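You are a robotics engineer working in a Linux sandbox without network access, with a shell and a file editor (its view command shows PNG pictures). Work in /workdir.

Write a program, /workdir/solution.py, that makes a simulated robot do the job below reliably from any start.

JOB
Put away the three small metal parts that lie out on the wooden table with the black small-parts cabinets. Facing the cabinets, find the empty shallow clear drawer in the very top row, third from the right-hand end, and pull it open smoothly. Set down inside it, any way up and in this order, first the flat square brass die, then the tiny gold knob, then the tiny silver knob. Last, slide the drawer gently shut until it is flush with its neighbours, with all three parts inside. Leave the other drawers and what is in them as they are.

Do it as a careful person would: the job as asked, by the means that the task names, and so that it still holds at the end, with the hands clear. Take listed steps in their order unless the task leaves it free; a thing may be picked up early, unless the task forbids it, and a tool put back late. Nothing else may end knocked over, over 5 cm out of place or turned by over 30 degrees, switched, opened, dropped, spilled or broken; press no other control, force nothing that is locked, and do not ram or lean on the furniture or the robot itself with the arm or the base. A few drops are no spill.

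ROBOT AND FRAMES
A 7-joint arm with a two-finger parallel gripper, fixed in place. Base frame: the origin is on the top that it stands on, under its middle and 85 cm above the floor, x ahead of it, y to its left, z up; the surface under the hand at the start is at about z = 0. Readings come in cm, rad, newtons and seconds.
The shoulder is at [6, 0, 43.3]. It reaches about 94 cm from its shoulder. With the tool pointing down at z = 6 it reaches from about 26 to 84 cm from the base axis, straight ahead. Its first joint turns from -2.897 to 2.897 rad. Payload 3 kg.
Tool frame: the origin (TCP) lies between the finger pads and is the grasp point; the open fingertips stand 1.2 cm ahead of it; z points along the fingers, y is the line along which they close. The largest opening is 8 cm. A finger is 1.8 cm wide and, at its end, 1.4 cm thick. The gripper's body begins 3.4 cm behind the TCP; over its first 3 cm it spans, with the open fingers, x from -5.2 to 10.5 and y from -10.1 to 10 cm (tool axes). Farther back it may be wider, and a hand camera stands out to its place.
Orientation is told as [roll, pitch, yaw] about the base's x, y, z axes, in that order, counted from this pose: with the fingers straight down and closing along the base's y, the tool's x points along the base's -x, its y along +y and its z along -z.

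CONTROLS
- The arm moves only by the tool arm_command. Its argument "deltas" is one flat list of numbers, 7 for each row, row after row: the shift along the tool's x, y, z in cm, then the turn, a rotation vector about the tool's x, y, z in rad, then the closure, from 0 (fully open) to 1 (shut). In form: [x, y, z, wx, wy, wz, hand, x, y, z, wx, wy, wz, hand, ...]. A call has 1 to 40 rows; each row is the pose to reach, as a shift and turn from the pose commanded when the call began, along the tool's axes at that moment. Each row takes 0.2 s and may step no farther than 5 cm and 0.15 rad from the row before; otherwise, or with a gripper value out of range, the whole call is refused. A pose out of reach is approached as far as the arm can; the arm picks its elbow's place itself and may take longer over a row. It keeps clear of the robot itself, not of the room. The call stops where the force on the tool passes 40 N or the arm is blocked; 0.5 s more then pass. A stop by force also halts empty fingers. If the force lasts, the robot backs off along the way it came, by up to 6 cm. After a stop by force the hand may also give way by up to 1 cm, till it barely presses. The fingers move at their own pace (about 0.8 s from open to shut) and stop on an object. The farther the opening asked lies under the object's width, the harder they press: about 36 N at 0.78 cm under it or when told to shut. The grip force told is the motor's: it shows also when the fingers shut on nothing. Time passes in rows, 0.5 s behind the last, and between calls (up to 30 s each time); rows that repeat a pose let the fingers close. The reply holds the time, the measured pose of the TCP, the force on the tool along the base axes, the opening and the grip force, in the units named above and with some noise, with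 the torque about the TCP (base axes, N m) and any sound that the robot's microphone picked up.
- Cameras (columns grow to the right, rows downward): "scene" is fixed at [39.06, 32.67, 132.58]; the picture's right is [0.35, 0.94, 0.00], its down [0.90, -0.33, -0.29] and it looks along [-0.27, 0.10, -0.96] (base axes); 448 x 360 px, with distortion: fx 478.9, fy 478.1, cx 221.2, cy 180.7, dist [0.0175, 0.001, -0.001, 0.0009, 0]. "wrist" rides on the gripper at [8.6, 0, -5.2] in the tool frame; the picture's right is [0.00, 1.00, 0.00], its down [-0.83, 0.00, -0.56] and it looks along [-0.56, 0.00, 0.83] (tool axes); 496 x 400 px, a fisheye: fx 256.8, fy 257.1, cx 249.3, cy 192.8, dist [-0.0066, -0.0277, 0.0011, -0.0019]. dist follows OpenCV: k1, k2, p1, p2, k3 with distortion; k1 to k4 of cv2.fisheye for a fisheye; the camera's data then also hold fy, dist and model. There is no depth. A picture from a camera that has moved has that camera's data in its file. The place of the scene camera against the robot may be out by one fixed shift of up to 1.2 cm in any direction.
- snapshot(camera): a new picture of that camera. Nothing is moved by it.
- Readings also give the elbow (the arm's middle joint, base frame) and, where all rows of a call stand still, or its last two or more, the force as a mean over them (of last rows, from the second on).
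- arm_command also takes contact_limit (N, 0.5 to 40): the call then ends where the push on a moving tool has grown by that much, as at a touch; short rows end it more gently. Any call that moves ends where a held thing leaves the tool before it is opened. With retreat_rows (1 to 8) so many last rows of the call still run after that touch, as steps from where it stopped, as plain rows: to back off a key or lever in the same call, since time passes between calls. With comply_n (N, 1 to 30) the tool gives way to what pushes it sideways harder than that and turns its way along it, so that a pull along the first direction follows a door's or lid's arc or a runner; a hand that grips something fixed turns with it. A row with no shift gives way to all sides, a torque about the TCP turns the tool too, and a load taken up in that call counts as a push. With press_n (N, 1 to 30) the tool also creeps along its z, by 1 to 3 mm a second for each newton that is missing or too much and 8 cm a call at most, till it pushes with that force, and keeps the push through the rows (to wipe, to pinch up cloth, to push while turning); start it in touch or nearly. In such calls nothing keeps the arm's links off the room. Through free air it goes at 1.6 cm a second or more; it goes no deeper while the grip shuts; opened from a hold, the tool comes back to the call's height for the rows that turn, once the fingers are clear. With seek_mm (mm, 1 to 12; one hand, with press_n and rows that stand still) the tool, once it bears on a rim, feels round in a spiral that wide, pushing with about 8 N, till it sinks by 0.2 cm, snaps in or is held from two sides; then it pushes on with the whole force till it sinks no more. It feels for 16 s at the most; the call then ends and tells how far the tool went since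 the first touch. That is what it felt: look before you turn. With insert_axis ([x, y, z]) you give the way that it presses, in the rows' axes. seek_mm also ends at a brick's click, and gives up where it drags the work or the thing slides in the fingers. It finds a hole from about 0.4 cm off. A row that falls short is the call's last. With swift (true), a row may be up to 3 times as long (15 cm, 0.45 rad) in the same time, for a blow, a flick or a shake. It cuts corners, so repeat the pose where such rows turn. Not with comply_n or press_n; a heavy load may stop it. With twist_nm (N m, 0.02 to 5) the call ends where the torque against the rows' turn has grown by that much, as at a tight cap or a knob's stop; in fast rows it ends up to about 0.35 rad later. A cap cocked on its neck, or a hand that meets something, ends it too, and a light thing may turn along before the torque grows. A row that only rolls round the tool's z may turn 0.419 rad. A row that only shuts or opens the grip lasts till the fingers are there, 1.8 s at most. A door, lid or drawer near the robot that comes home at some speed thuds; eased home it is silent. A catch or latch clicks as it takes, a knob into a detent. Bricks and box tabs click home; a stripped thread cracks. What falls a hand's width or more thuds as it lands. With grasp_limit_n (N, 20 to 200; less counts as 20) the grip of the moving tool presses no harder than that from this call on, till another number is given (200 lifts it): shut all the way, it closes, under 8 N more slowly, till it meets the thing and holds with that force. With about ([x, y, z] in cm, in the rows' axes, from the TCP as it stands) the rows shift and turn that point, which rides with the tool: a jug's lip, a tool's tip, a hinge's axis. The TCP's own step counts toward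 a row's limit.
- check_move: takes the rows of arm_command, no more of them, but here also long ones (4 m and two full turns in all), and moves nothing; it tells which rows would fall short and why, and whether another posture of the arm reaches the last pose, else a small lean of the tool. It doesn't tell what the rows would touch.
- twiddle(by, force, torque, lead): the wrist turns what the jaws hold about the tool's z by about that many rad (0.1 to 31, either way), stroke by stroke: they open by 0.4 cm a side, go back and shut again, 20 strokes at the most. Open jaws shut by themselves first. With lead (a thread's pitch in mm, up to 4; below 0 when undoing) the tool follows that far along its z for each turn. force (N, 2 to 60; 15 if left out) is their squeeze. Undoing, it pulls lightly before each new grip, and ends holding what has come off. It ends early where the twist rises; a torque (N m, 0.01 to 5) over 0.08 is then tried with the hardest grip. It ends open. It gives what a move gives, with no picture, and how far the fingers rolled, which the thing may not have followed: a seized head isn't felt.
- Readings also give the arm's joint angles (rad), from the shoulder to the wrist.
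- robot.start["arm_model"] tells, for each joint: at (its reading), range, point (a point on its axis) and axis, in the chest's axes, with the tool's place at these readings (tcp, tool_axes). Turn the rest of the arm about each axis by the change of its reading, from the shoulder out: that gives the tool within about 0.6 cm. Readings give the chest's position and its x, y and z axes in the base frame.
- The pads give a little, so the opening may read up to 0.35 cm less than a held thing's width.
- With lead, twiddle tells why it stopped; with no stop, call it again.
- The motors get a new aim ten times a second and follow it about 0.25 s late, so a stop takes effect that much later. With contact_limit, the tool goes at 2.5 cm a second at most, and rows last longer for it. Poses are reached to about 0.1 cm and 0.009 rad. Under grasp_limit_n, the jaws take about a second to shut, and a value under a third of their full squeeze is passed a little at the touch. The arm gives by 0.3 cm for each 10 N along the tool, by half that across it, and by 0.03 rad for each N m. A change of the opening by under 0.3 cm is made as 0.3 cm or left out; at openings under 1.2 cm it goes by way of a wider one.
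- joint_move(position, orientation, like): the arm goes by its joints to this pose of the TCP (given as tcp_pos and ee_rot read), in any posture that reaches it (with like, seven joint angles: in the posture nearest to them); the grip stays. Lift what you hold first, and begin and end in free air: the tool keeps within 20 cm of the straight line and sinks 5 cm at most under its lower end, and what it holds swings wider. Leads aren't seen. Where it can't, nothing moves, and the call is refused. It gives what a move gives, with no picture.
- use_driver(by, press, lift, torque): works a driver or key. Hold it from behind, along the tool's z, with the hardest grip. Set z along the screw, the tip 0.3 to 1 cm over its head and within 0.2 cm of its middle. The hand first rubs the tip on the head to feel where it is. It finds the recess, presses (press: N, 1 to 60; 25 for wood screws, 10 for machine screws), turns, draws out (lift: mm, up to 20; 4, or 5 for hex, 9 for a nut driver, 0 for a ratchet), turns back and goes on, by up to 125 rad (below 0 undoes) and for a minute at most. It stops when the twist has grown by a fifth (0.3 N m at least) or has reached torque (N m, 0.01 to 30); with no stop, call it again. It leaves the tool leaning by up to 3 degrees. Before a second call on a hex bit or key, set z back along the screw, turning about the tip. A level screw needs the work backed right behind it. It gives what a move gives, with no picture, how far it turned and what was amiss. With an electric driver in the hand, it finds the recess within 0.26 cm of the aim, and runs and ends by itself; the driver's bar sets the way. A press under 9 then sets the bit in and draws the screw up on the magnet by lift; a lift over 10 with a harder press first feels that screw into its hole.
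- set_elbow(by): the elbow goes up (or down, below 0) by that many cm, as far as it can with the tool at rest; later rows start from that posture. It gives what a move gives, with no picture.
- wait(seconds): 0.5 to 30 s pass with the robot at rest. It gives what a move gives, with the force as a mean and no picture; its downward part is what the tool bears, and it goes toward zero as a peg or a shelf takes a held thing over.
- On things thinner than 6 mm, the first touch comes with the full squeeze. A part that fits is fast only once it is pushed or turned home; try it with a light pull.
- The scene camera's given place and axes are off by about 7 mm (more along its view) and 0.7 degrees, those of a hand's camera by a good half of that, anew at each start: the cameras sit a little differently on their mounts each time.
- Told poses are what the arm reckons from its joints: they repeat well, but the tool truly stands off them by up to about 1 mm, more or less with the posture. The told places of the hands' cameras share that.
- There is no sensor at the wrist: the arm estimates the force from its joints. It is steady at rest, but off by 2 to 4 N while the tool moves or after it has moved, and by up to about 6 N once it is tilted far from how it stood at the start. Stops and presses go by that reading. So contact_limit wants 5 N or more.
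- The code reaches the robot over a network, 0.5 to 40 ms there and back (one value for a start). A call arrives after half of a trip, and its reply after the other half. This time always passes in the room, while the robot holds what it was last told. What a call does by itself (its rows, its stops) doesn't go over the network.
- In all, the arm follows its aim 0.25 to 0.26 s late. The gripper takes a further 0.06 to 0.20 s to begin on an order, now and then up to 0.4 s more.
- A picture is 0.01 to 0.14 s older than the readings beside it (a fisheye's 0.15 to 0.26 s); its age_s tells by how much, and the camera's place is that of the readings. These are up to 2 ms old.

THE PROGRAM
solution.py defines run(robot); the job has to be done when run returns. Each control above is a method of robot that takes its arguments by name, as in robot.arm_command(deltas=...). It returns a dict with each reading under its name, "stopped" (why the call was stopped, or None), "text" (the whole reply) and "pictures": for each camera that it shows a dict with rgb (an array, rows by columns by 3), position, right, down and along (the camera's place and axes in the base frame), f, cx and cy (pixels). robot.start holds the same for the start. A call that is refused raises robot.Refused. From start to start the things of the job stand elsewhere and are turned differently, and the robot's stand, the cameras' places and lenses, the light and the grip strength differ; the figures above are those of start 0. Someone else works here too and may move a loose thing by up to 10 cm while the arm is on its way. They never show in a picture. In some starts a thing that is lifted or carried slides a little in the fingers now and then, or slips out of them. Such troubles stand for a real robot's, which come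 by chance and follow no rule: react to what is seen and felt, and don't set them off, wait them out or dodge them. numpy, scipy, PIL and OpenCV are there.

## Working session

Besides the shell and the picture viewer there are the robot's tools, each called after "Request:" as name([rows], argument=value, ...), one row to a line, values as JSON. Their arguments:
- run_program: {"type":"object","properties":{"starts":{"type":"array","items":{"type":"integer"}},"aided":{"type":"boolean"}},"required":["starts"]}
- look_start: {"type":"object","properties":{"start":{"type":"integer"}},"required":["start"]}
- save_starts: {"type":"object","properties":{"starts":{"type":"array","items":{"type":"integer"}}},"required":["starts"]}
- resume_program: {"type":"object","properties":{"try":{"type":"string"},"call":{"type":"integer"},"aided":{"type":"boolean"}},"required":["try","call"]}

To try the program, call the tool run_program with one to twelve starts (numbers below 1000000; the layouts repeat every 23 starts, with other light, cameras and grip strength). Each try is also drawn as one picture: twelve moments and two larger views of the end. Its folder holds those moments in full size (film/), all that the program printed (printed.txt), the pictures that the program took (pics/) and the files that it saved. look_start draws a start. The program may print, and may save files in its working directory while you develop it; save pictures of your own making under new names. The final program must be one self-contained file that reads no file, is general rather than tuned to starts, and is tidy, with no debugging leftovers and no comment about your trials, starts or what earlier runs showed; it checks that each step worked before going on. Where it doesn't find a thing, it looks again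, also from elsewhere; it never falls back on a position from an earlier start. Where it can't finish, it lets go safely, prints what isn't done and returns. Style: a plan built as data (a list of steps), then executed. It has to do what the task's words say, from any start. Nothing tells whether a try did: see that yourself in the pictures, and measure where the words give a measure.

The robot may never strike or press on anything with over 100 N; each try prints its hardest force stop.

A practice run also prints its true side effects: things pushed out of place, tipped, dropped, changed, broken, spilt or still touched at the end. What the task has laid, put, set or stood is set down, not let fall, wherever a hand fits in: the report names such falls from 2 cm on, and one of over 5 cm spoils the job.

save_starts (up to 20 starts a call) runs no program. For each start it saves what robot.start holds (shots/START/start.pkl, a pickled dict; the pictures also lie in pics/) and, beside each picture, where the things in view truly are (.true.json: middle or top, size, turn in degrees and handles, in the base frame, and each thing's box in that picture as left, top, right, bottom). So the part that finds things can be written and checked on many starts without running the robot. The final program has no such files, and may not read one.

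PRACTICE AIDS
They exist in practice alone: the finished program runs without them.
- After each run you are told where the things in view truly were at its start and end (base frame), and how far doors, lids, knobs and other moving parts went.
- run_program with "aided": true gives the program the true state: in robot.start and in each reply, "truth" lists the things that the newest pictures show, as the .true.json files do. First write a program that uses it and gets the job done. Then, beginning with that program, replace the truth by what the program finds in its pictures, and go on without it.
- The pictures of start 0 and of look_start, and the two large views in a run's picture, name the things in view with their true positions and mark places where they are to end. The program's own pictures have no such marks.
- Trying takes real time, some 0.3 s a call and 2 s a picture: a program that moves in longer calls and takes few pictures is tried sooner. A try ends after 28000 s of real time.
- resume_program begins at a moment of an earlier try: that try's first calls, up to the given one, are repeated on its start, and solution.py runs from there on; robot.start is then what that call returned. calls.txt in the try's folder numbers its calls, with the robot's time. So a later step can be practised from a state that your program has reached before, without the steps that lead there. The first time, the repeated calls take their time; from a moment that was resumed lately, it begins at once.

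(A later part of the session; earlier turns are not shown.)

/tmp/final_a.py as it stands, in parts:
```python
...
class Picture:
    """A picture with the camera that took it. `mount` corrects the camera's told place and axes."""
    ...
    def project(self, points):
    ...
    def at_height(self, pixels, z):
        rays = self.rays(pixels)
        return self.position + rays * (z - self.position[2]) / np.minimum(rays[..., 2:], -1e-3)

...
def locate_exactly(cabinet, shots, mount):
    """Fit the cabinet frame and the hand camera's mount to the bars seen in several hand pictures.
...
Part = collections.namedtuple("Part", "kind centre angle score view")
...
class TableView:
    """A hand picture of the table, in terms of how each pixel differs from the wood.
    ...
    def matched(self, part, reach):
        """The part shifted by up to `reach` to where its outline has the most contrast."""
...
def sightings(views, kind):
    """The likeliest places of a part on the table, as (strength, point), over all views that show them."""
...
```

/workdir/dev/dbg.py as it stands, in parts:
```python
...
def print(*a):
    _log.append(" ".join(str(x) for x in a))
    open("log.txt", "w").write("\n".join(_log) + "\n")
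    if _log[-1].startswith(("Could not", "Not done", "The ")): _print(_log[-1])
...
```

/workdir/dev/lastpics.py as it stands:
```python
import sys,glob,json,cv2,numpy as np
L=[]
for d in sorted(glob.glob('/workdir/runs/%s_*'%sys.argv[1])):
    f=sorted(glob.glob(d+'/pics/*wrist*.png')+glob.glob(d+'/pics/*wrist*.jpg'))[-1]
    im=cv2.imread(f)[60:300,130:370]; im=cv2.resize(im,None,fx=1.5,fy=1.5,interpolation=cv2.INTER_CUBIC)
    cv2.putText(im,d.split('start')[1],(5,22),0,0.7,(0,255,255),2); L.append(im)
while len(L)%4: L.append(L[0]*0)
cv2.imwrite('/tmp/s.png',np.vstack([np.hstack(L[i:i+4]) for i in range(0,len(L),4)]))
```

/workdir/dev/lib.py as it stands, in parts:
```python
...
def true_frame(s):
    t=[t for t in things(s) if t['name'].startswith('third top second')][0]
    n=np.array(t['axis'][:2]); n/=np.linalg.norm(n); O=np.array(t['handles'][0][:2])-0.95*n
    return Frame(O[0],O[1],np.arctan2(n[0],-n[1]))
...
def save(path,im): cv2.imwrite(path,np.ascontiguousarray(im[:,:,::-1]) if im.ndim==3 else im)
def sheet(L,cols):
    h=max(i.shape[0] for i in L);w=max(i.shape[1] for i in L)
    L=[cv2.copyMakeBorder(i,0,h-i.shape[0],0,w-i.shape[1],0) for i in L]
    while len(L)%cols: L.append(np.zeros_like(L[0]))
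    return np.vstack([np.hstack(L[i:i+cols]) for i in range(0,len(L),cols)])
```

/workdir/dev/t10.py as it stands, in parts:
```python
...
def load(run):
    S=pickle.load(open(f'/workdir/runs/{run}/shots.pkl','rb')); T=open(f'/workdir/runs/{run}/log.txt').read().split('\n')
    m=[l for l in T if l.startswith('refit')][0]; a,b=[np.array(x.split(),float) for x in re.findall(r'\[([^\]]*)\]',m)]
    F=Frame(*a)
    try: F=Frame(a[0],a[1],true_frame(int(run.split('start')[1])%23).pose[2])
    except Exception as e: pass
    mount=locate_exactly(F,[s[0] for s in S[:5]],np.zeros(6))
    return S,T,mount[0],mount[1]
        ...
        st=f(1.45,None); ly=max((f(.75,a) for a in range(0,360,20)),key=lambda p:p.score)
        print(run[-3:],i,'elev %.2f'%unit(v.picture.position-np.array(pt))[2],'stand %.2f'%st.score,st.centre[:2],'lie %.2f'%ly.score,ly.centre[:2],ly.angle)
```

```bash
cd /workdir && python3 dev/lastpics.py 056 && cmp solution.py runs/056_start710/solution.py && cmp solution.py runs/055_start690/solution.py && echo same; for d in runs/055_* runs/056_*; do echo -n "${d##*start}:$(ls $d/pics/*wrist.png | wc -l) "; done; echo; tail -22 runs/056_start708/calls.txt | tr '\n' ';'; python3 - <<'E'
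import glob,cv2,numpy as np
fs=sorted(glob.glob('/workdir/runs/056_start710/pics/*wrist.png'))[6:]
print(len(fs))
L=[]
for f in fs:
    im=cv2.resize(cv2.imread(f)[0:300,88:408],(200,188),interpolation=cv2.INTER_AREA); cv2.putText(im,f.split('/')[-1][:3],(3,14),0,0.5,(0,255,255),1); L.append(im)
while len(L)%8: L.append(L[0]*0)
cv2.imwrite('/tmp/s2.png',np.vstack([np.hstack(L[i:i+8]) for i in range(0,len(L),8)]))
E
```

```text
same
690:13 691:14 692:24 693:14 694:17 695:13 696:17 697:31 698:16 699:13 700:14 701:16 702:14 703:15 704:14 705:14 706:13 707:16 708:15 709:18 710:78 711:14 712:14 
113 196.1 s joint_move;114 197.4 s joint_move;115 200.7 s arm_command;116 204.4 s arm_command;117 205.6 s arm_command;118 208.5 s arm_command;119 209.9 s arm_command;120 211.1 s joint_move;121 212.2 s wait;122 212.2 s snapshot;123 213.6 s arm_command;124 214.8 s arm_command;125 217.7 s arm_command;126 218.9 s arm_command;127 221.8 s joint_move;128 224.1 s joint_move;129 225.7 s arm_command;130 227.4 s arm_command;131 233.9 s arm_command;132 237.6 s arm_command;133 238.9 s arm_command;134 240.6 s arm_command;72
```

View /tmp/s.png

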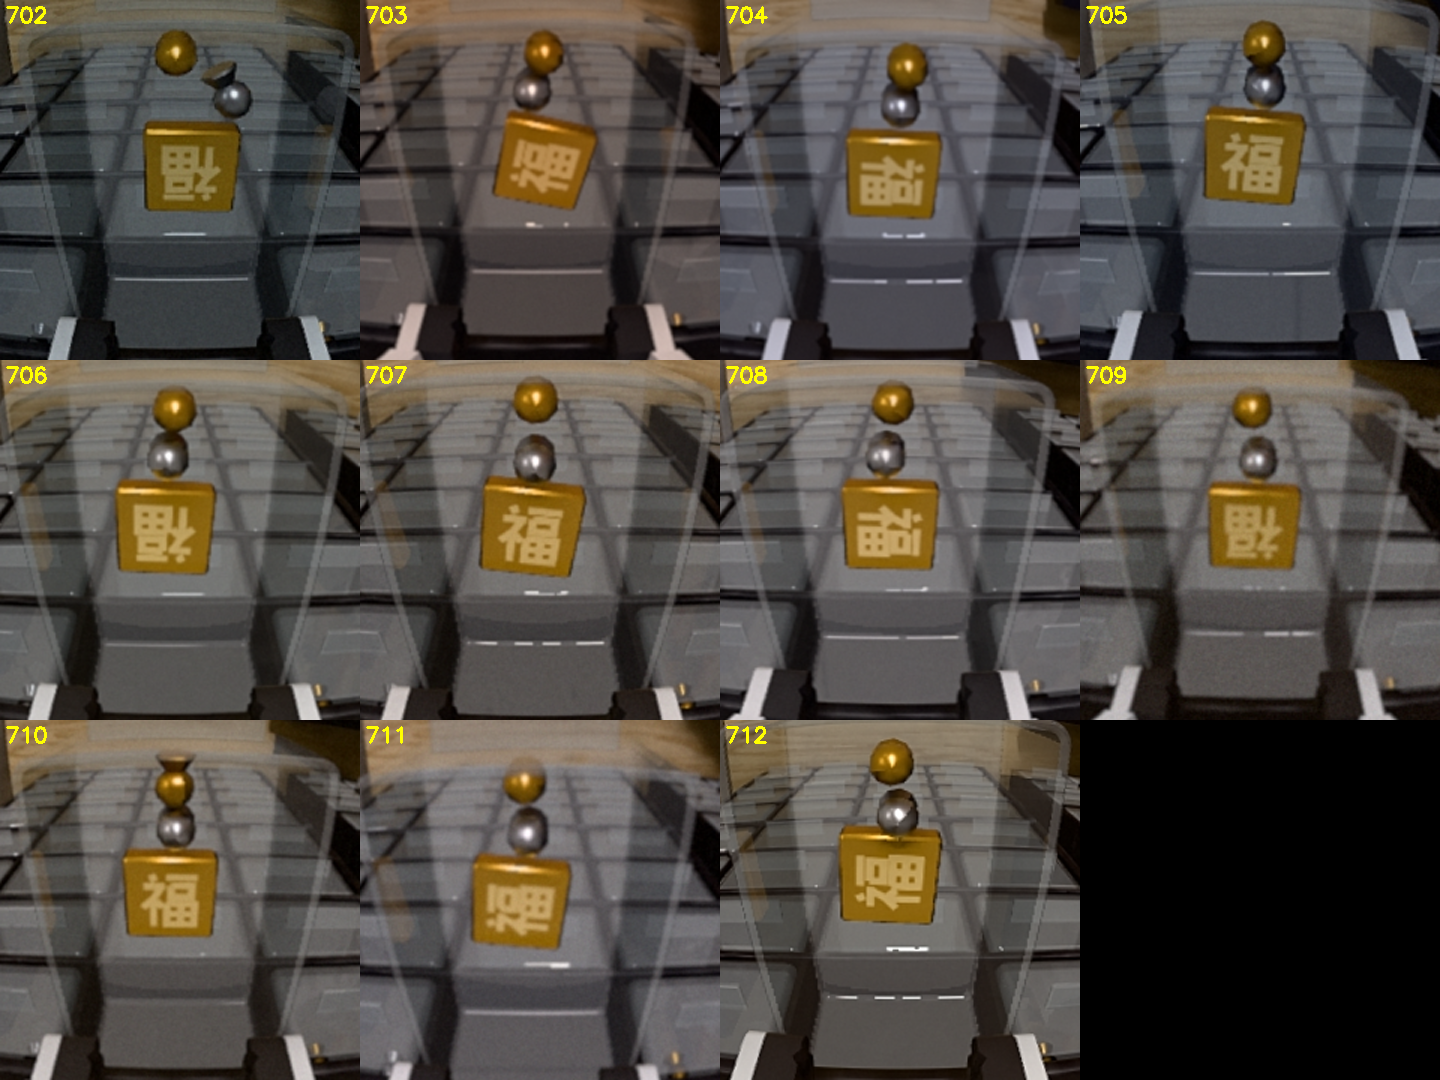

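View /tmp/s2.png

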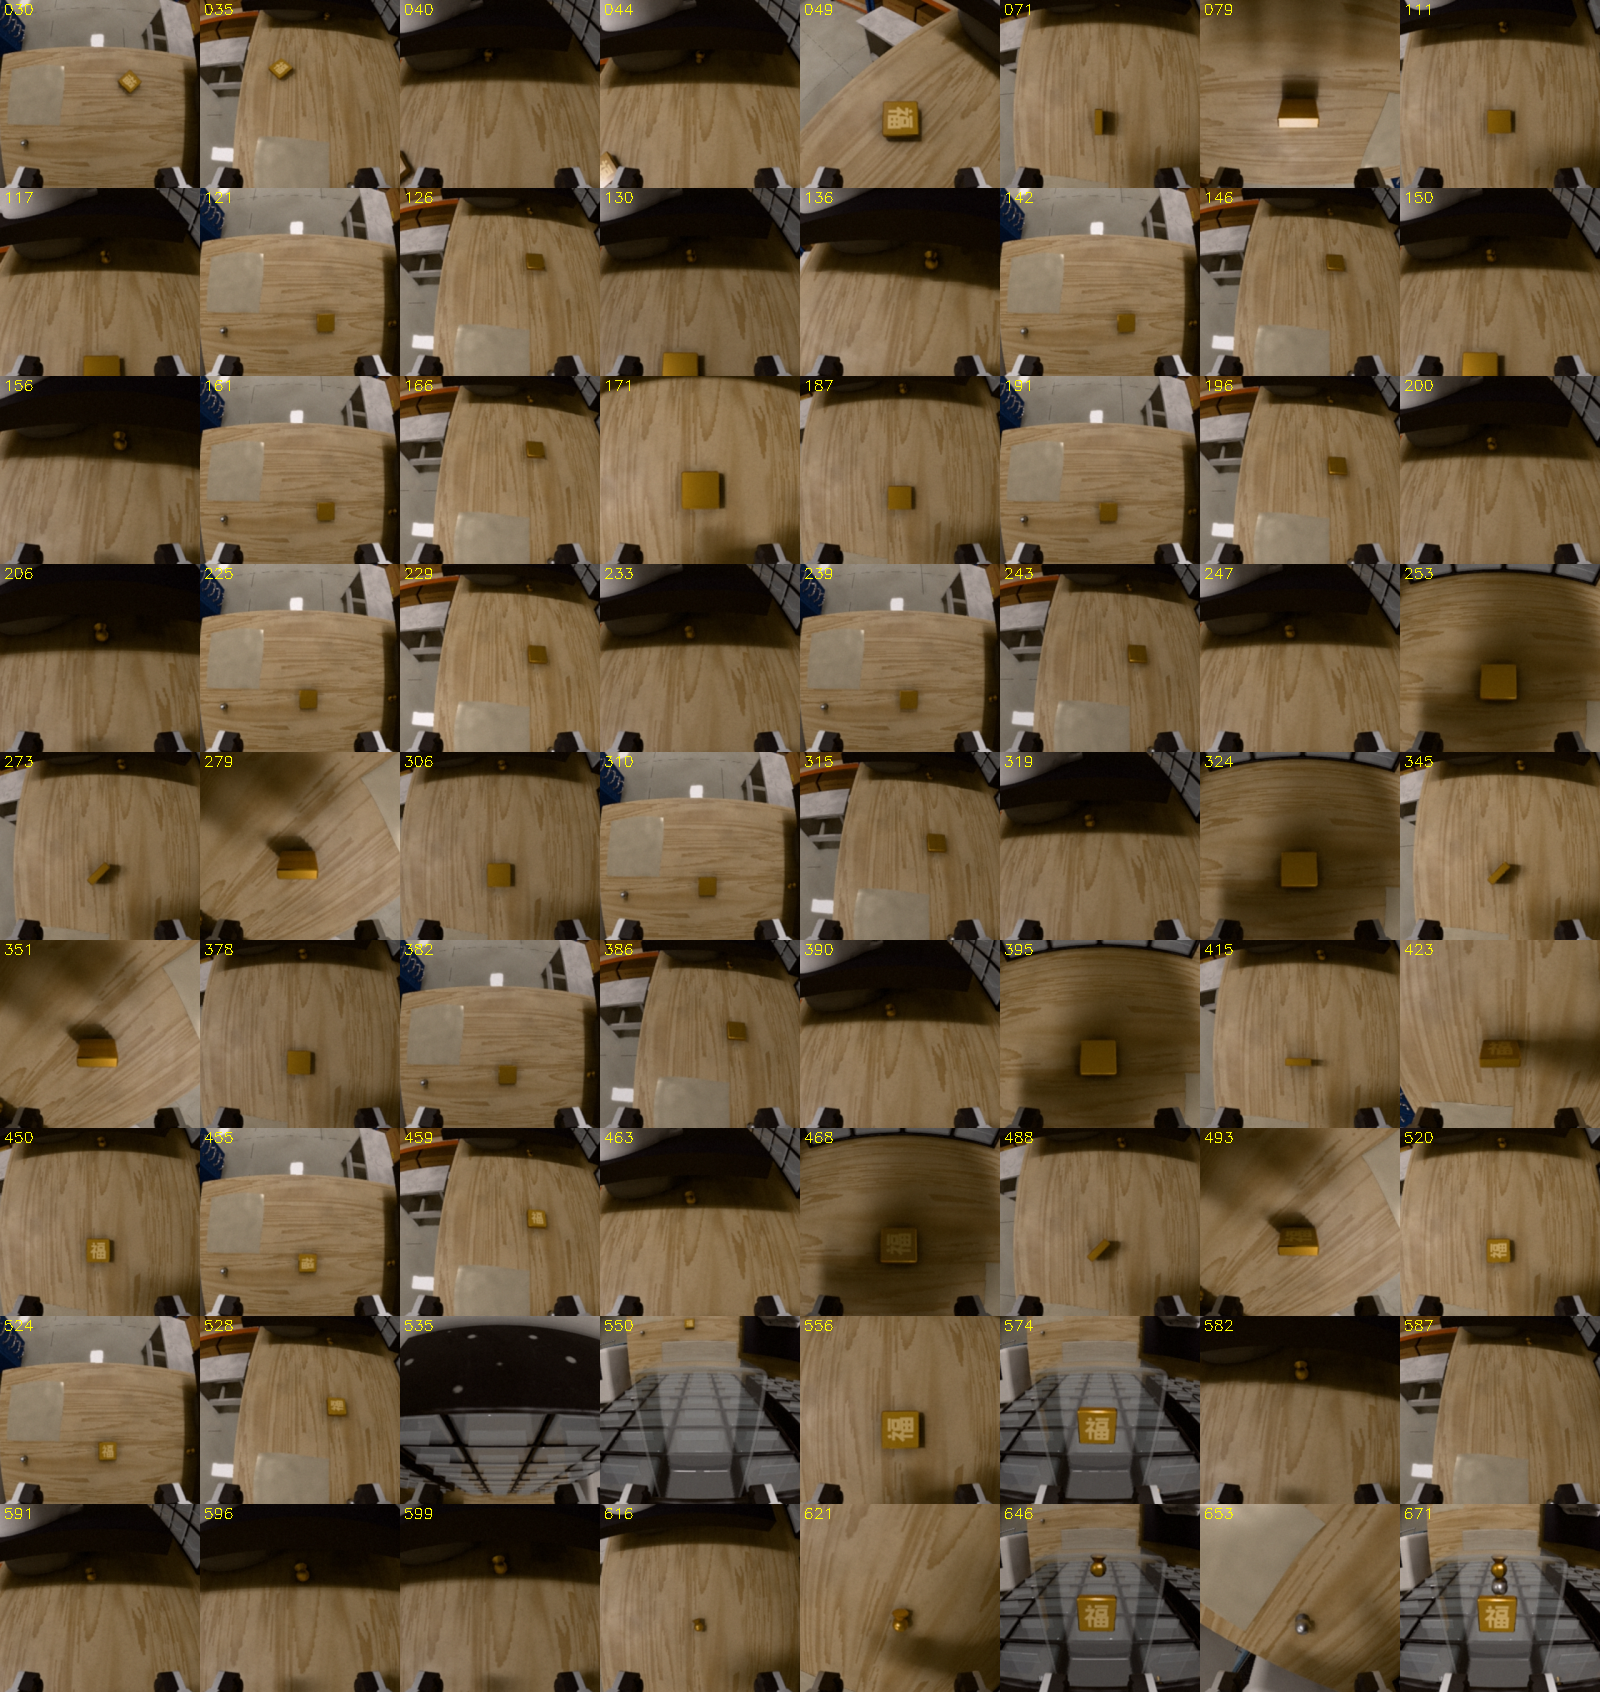

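```bash
cd /workdir && cat > dev/t31.py <<'E'
from lib import *
import glob,json,os
d='/workdir/runs/056_start710/pics/'
def shot(n):
    j=json.load(open(d+'%03d_wrist.json'%n)); j['rgb']=cv2.imread(d+'%03d_wrist.png'%n)[...,::-1].copy(); return j
ns=[int(os.path.basename(f)[:3]) for f in sorted(glob.glob(d+'*wrist.png'))]
print(ns[:8], list(shot(40).keys()))
F,m,n=locate_exactly(true_frame(20),[shot(k) for k in ns[1:6]],np.zeros(6)); print(F.pose,m,n)
q=np.array([0,0.2,0,2,0,1,-.8]); L=[]
for k in (40,117,136,156,206,233,247,319,390,463,528,582,591,596,599):
    v=TableView(Picture(shot(k),m),q,F)
    s=[x for x in sightings([v],'gold') if np.linalg.norm(x[1][:2]-(13,10))<7]
    if not s: print(k,'none'); continue
    px=v.picture.project(s[0][1])
    f=lambda z,a: v.matched(v.matched(Part('gold',v.picture.at_height(px,z),a,0,v),1.5),0.15)
    st=f(1.45,None); ly=max((f(.75,a) for a in range(0,360,20)),key=lambda p:p.score)
    print(k,v.picture.position.round(),'stand %.2f'%st.score,st.centre[:2],'lie %.2f'%ly.score,ly.centre[:2],ly.angle)
    x,y=px.astype(int); im=cv2.resize(np.pad(v.picture.rgb,((30,30),(30,30),(0,0)))[y+5:y+55,x+5:x+55],(200,200),interpolation=cv2.INTER_CUBIC)
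    im=np.clip(im*1.8,0,255).astype(np.uint8); cv2.putText(im,str(k),(3,14),0,0.5,(255,255,0),1); L.append(im)
save('/tmp/s.png',sheet(L,5))
E
cd dev && python3 t31.py
```

```text
[0, 6, 11, 15, 19, 24, 30, 35] ['position', 'right', 'down', 'along', 'f', 'cx', 'cy', 'fy', 'dist', 'model', 'age_s', 'rgb']
[30.23 31.94  0.  ] [ 0.2  -0.07 -0.09 -0.   -0.   -0.  ] 85
40 [33. 12. 19.] stand 0.74 [8.54 9.76] lie 0.80 [8.75 9.81] 200
117 [33. 10. 19.] stand 0.60 [11.96 10.44] lie 0.64 [12.33 10.57] 200
136 [24. 12. 17.] stand 0.79 [11.94 10.55] lie 0.79 [12.37 10.71] 200
156 [24. 12. 17.] stand 0.76 [11.98 10.56] lie 0.80 [12.46 10.64] 180
206 [25. 11. 16.] stand 0.80 [11.95 10.56] lie 0.83 [12.43 10.64] 180
233 [33. 12. 19.] stand 0.76 [11.94 10.26] lie 0.78 [12.27 10.46] 200
247 [33. 12. 19.] stand 0.76 [11.92 10.22] lie 0.80 [12.34 10.49] 200
319 [33. 12. 19.] stand 0.75 [12.07 10.27] lie 0.81 [12.55 10.46] 200
390 [33. 12. 19.] stand 0.71 [12.42 10.29] lie 0.73 [12.85 10.53] 200
463 [33. 12. 19.] stand 0.73 [12.49 10.33] lie 0.76 [12.9  10.52] 200
528 [50.  0. 30.] stand 0.48 [12.97  9.87] lie 0.67 [13.05 10.29] 180
582 [25. 12. 16.] stand 0.78 [12.63 10.43] lie 0.84 [13.05 10.65] 200
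591 [33. 12. 19.] stand 0.71 [12.59 10.29] lie 0.77 [13.07 10.53] 200
596 [25. 10. 17.] stand 0.80 [12.63 10.39] lie 0.84 [13.04 10.66] 200
599 [25. 11. 16.] stand 0.79 [12.62 10.42] lie 0.84 [13.01 10.62] 200
```

View /tmp/s.png

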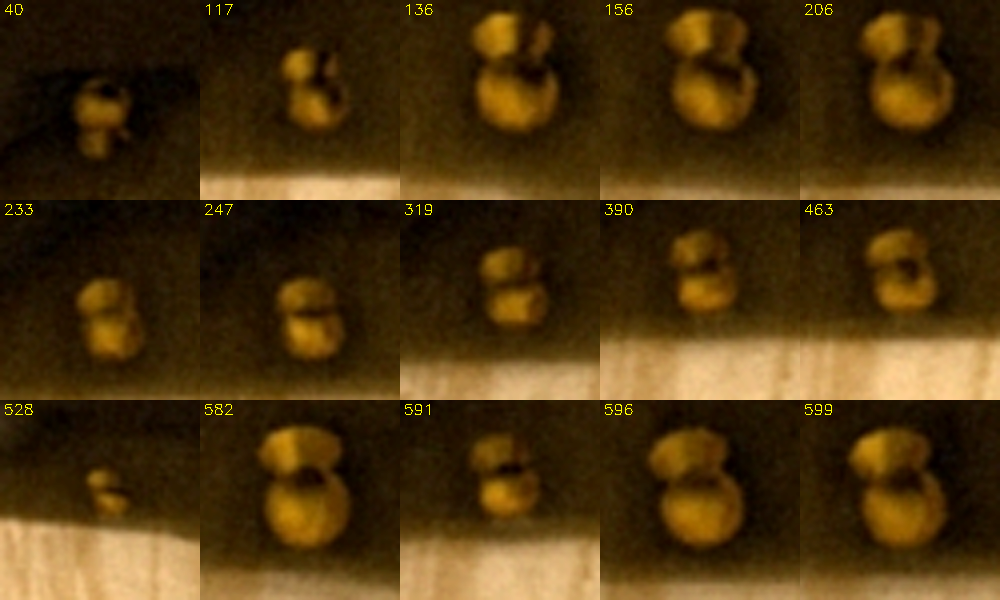

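```bash
cd /workdir && md5sum solution.py /tmp/final_a.py && md5sum runs/055_*/solution.py runs/056_*/solution.py | awk '{print $1}' | sort | uniq -c && wc -l solution.py && python3 -c "import ast;ast.parse(open('solution.py').read());print('parses')" && grep -nE "open\(|imwrite|pickle|truth|\.save\(|DEBUG|np\.load" solution.py; grep -n "^import\|^from\|^def run" solution.py; ls runs | tail -30
```

```text
bb65e402f2664ca0db02e84ae7b54e5b  solution.py
bb65e402f2664ca0db02e84ae7b54e5b  /tmp/final_a.py
     23 bb65e402f2664ca0db02e84ae7b54e5b
1650 solution.py
parses
6:import collections
7:import itertools
9:import cv2
10:import numpy as np
11:from scipy import ndimage
12:from scipy.optimize import least_squares, minimize
13:from scipy.sparse.csgraph import dijkstra
14:from scipy.spatial.transform import Rotation
1644:def run(robot):
054_start314
054_start315
054_start316
054_start317
054_start320
054_start321
054_start341
055_start690
055_start691
055_start692
055_start693
055_start694
055_start695
055_start696
055_start697
055_start698
055_start699
055_start700
055_start701
056_start702
056_start703
056_start704
056_start705
056_start706
056_start707
056_start708
056_start709
056_start710
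056_start711
056_start712
```

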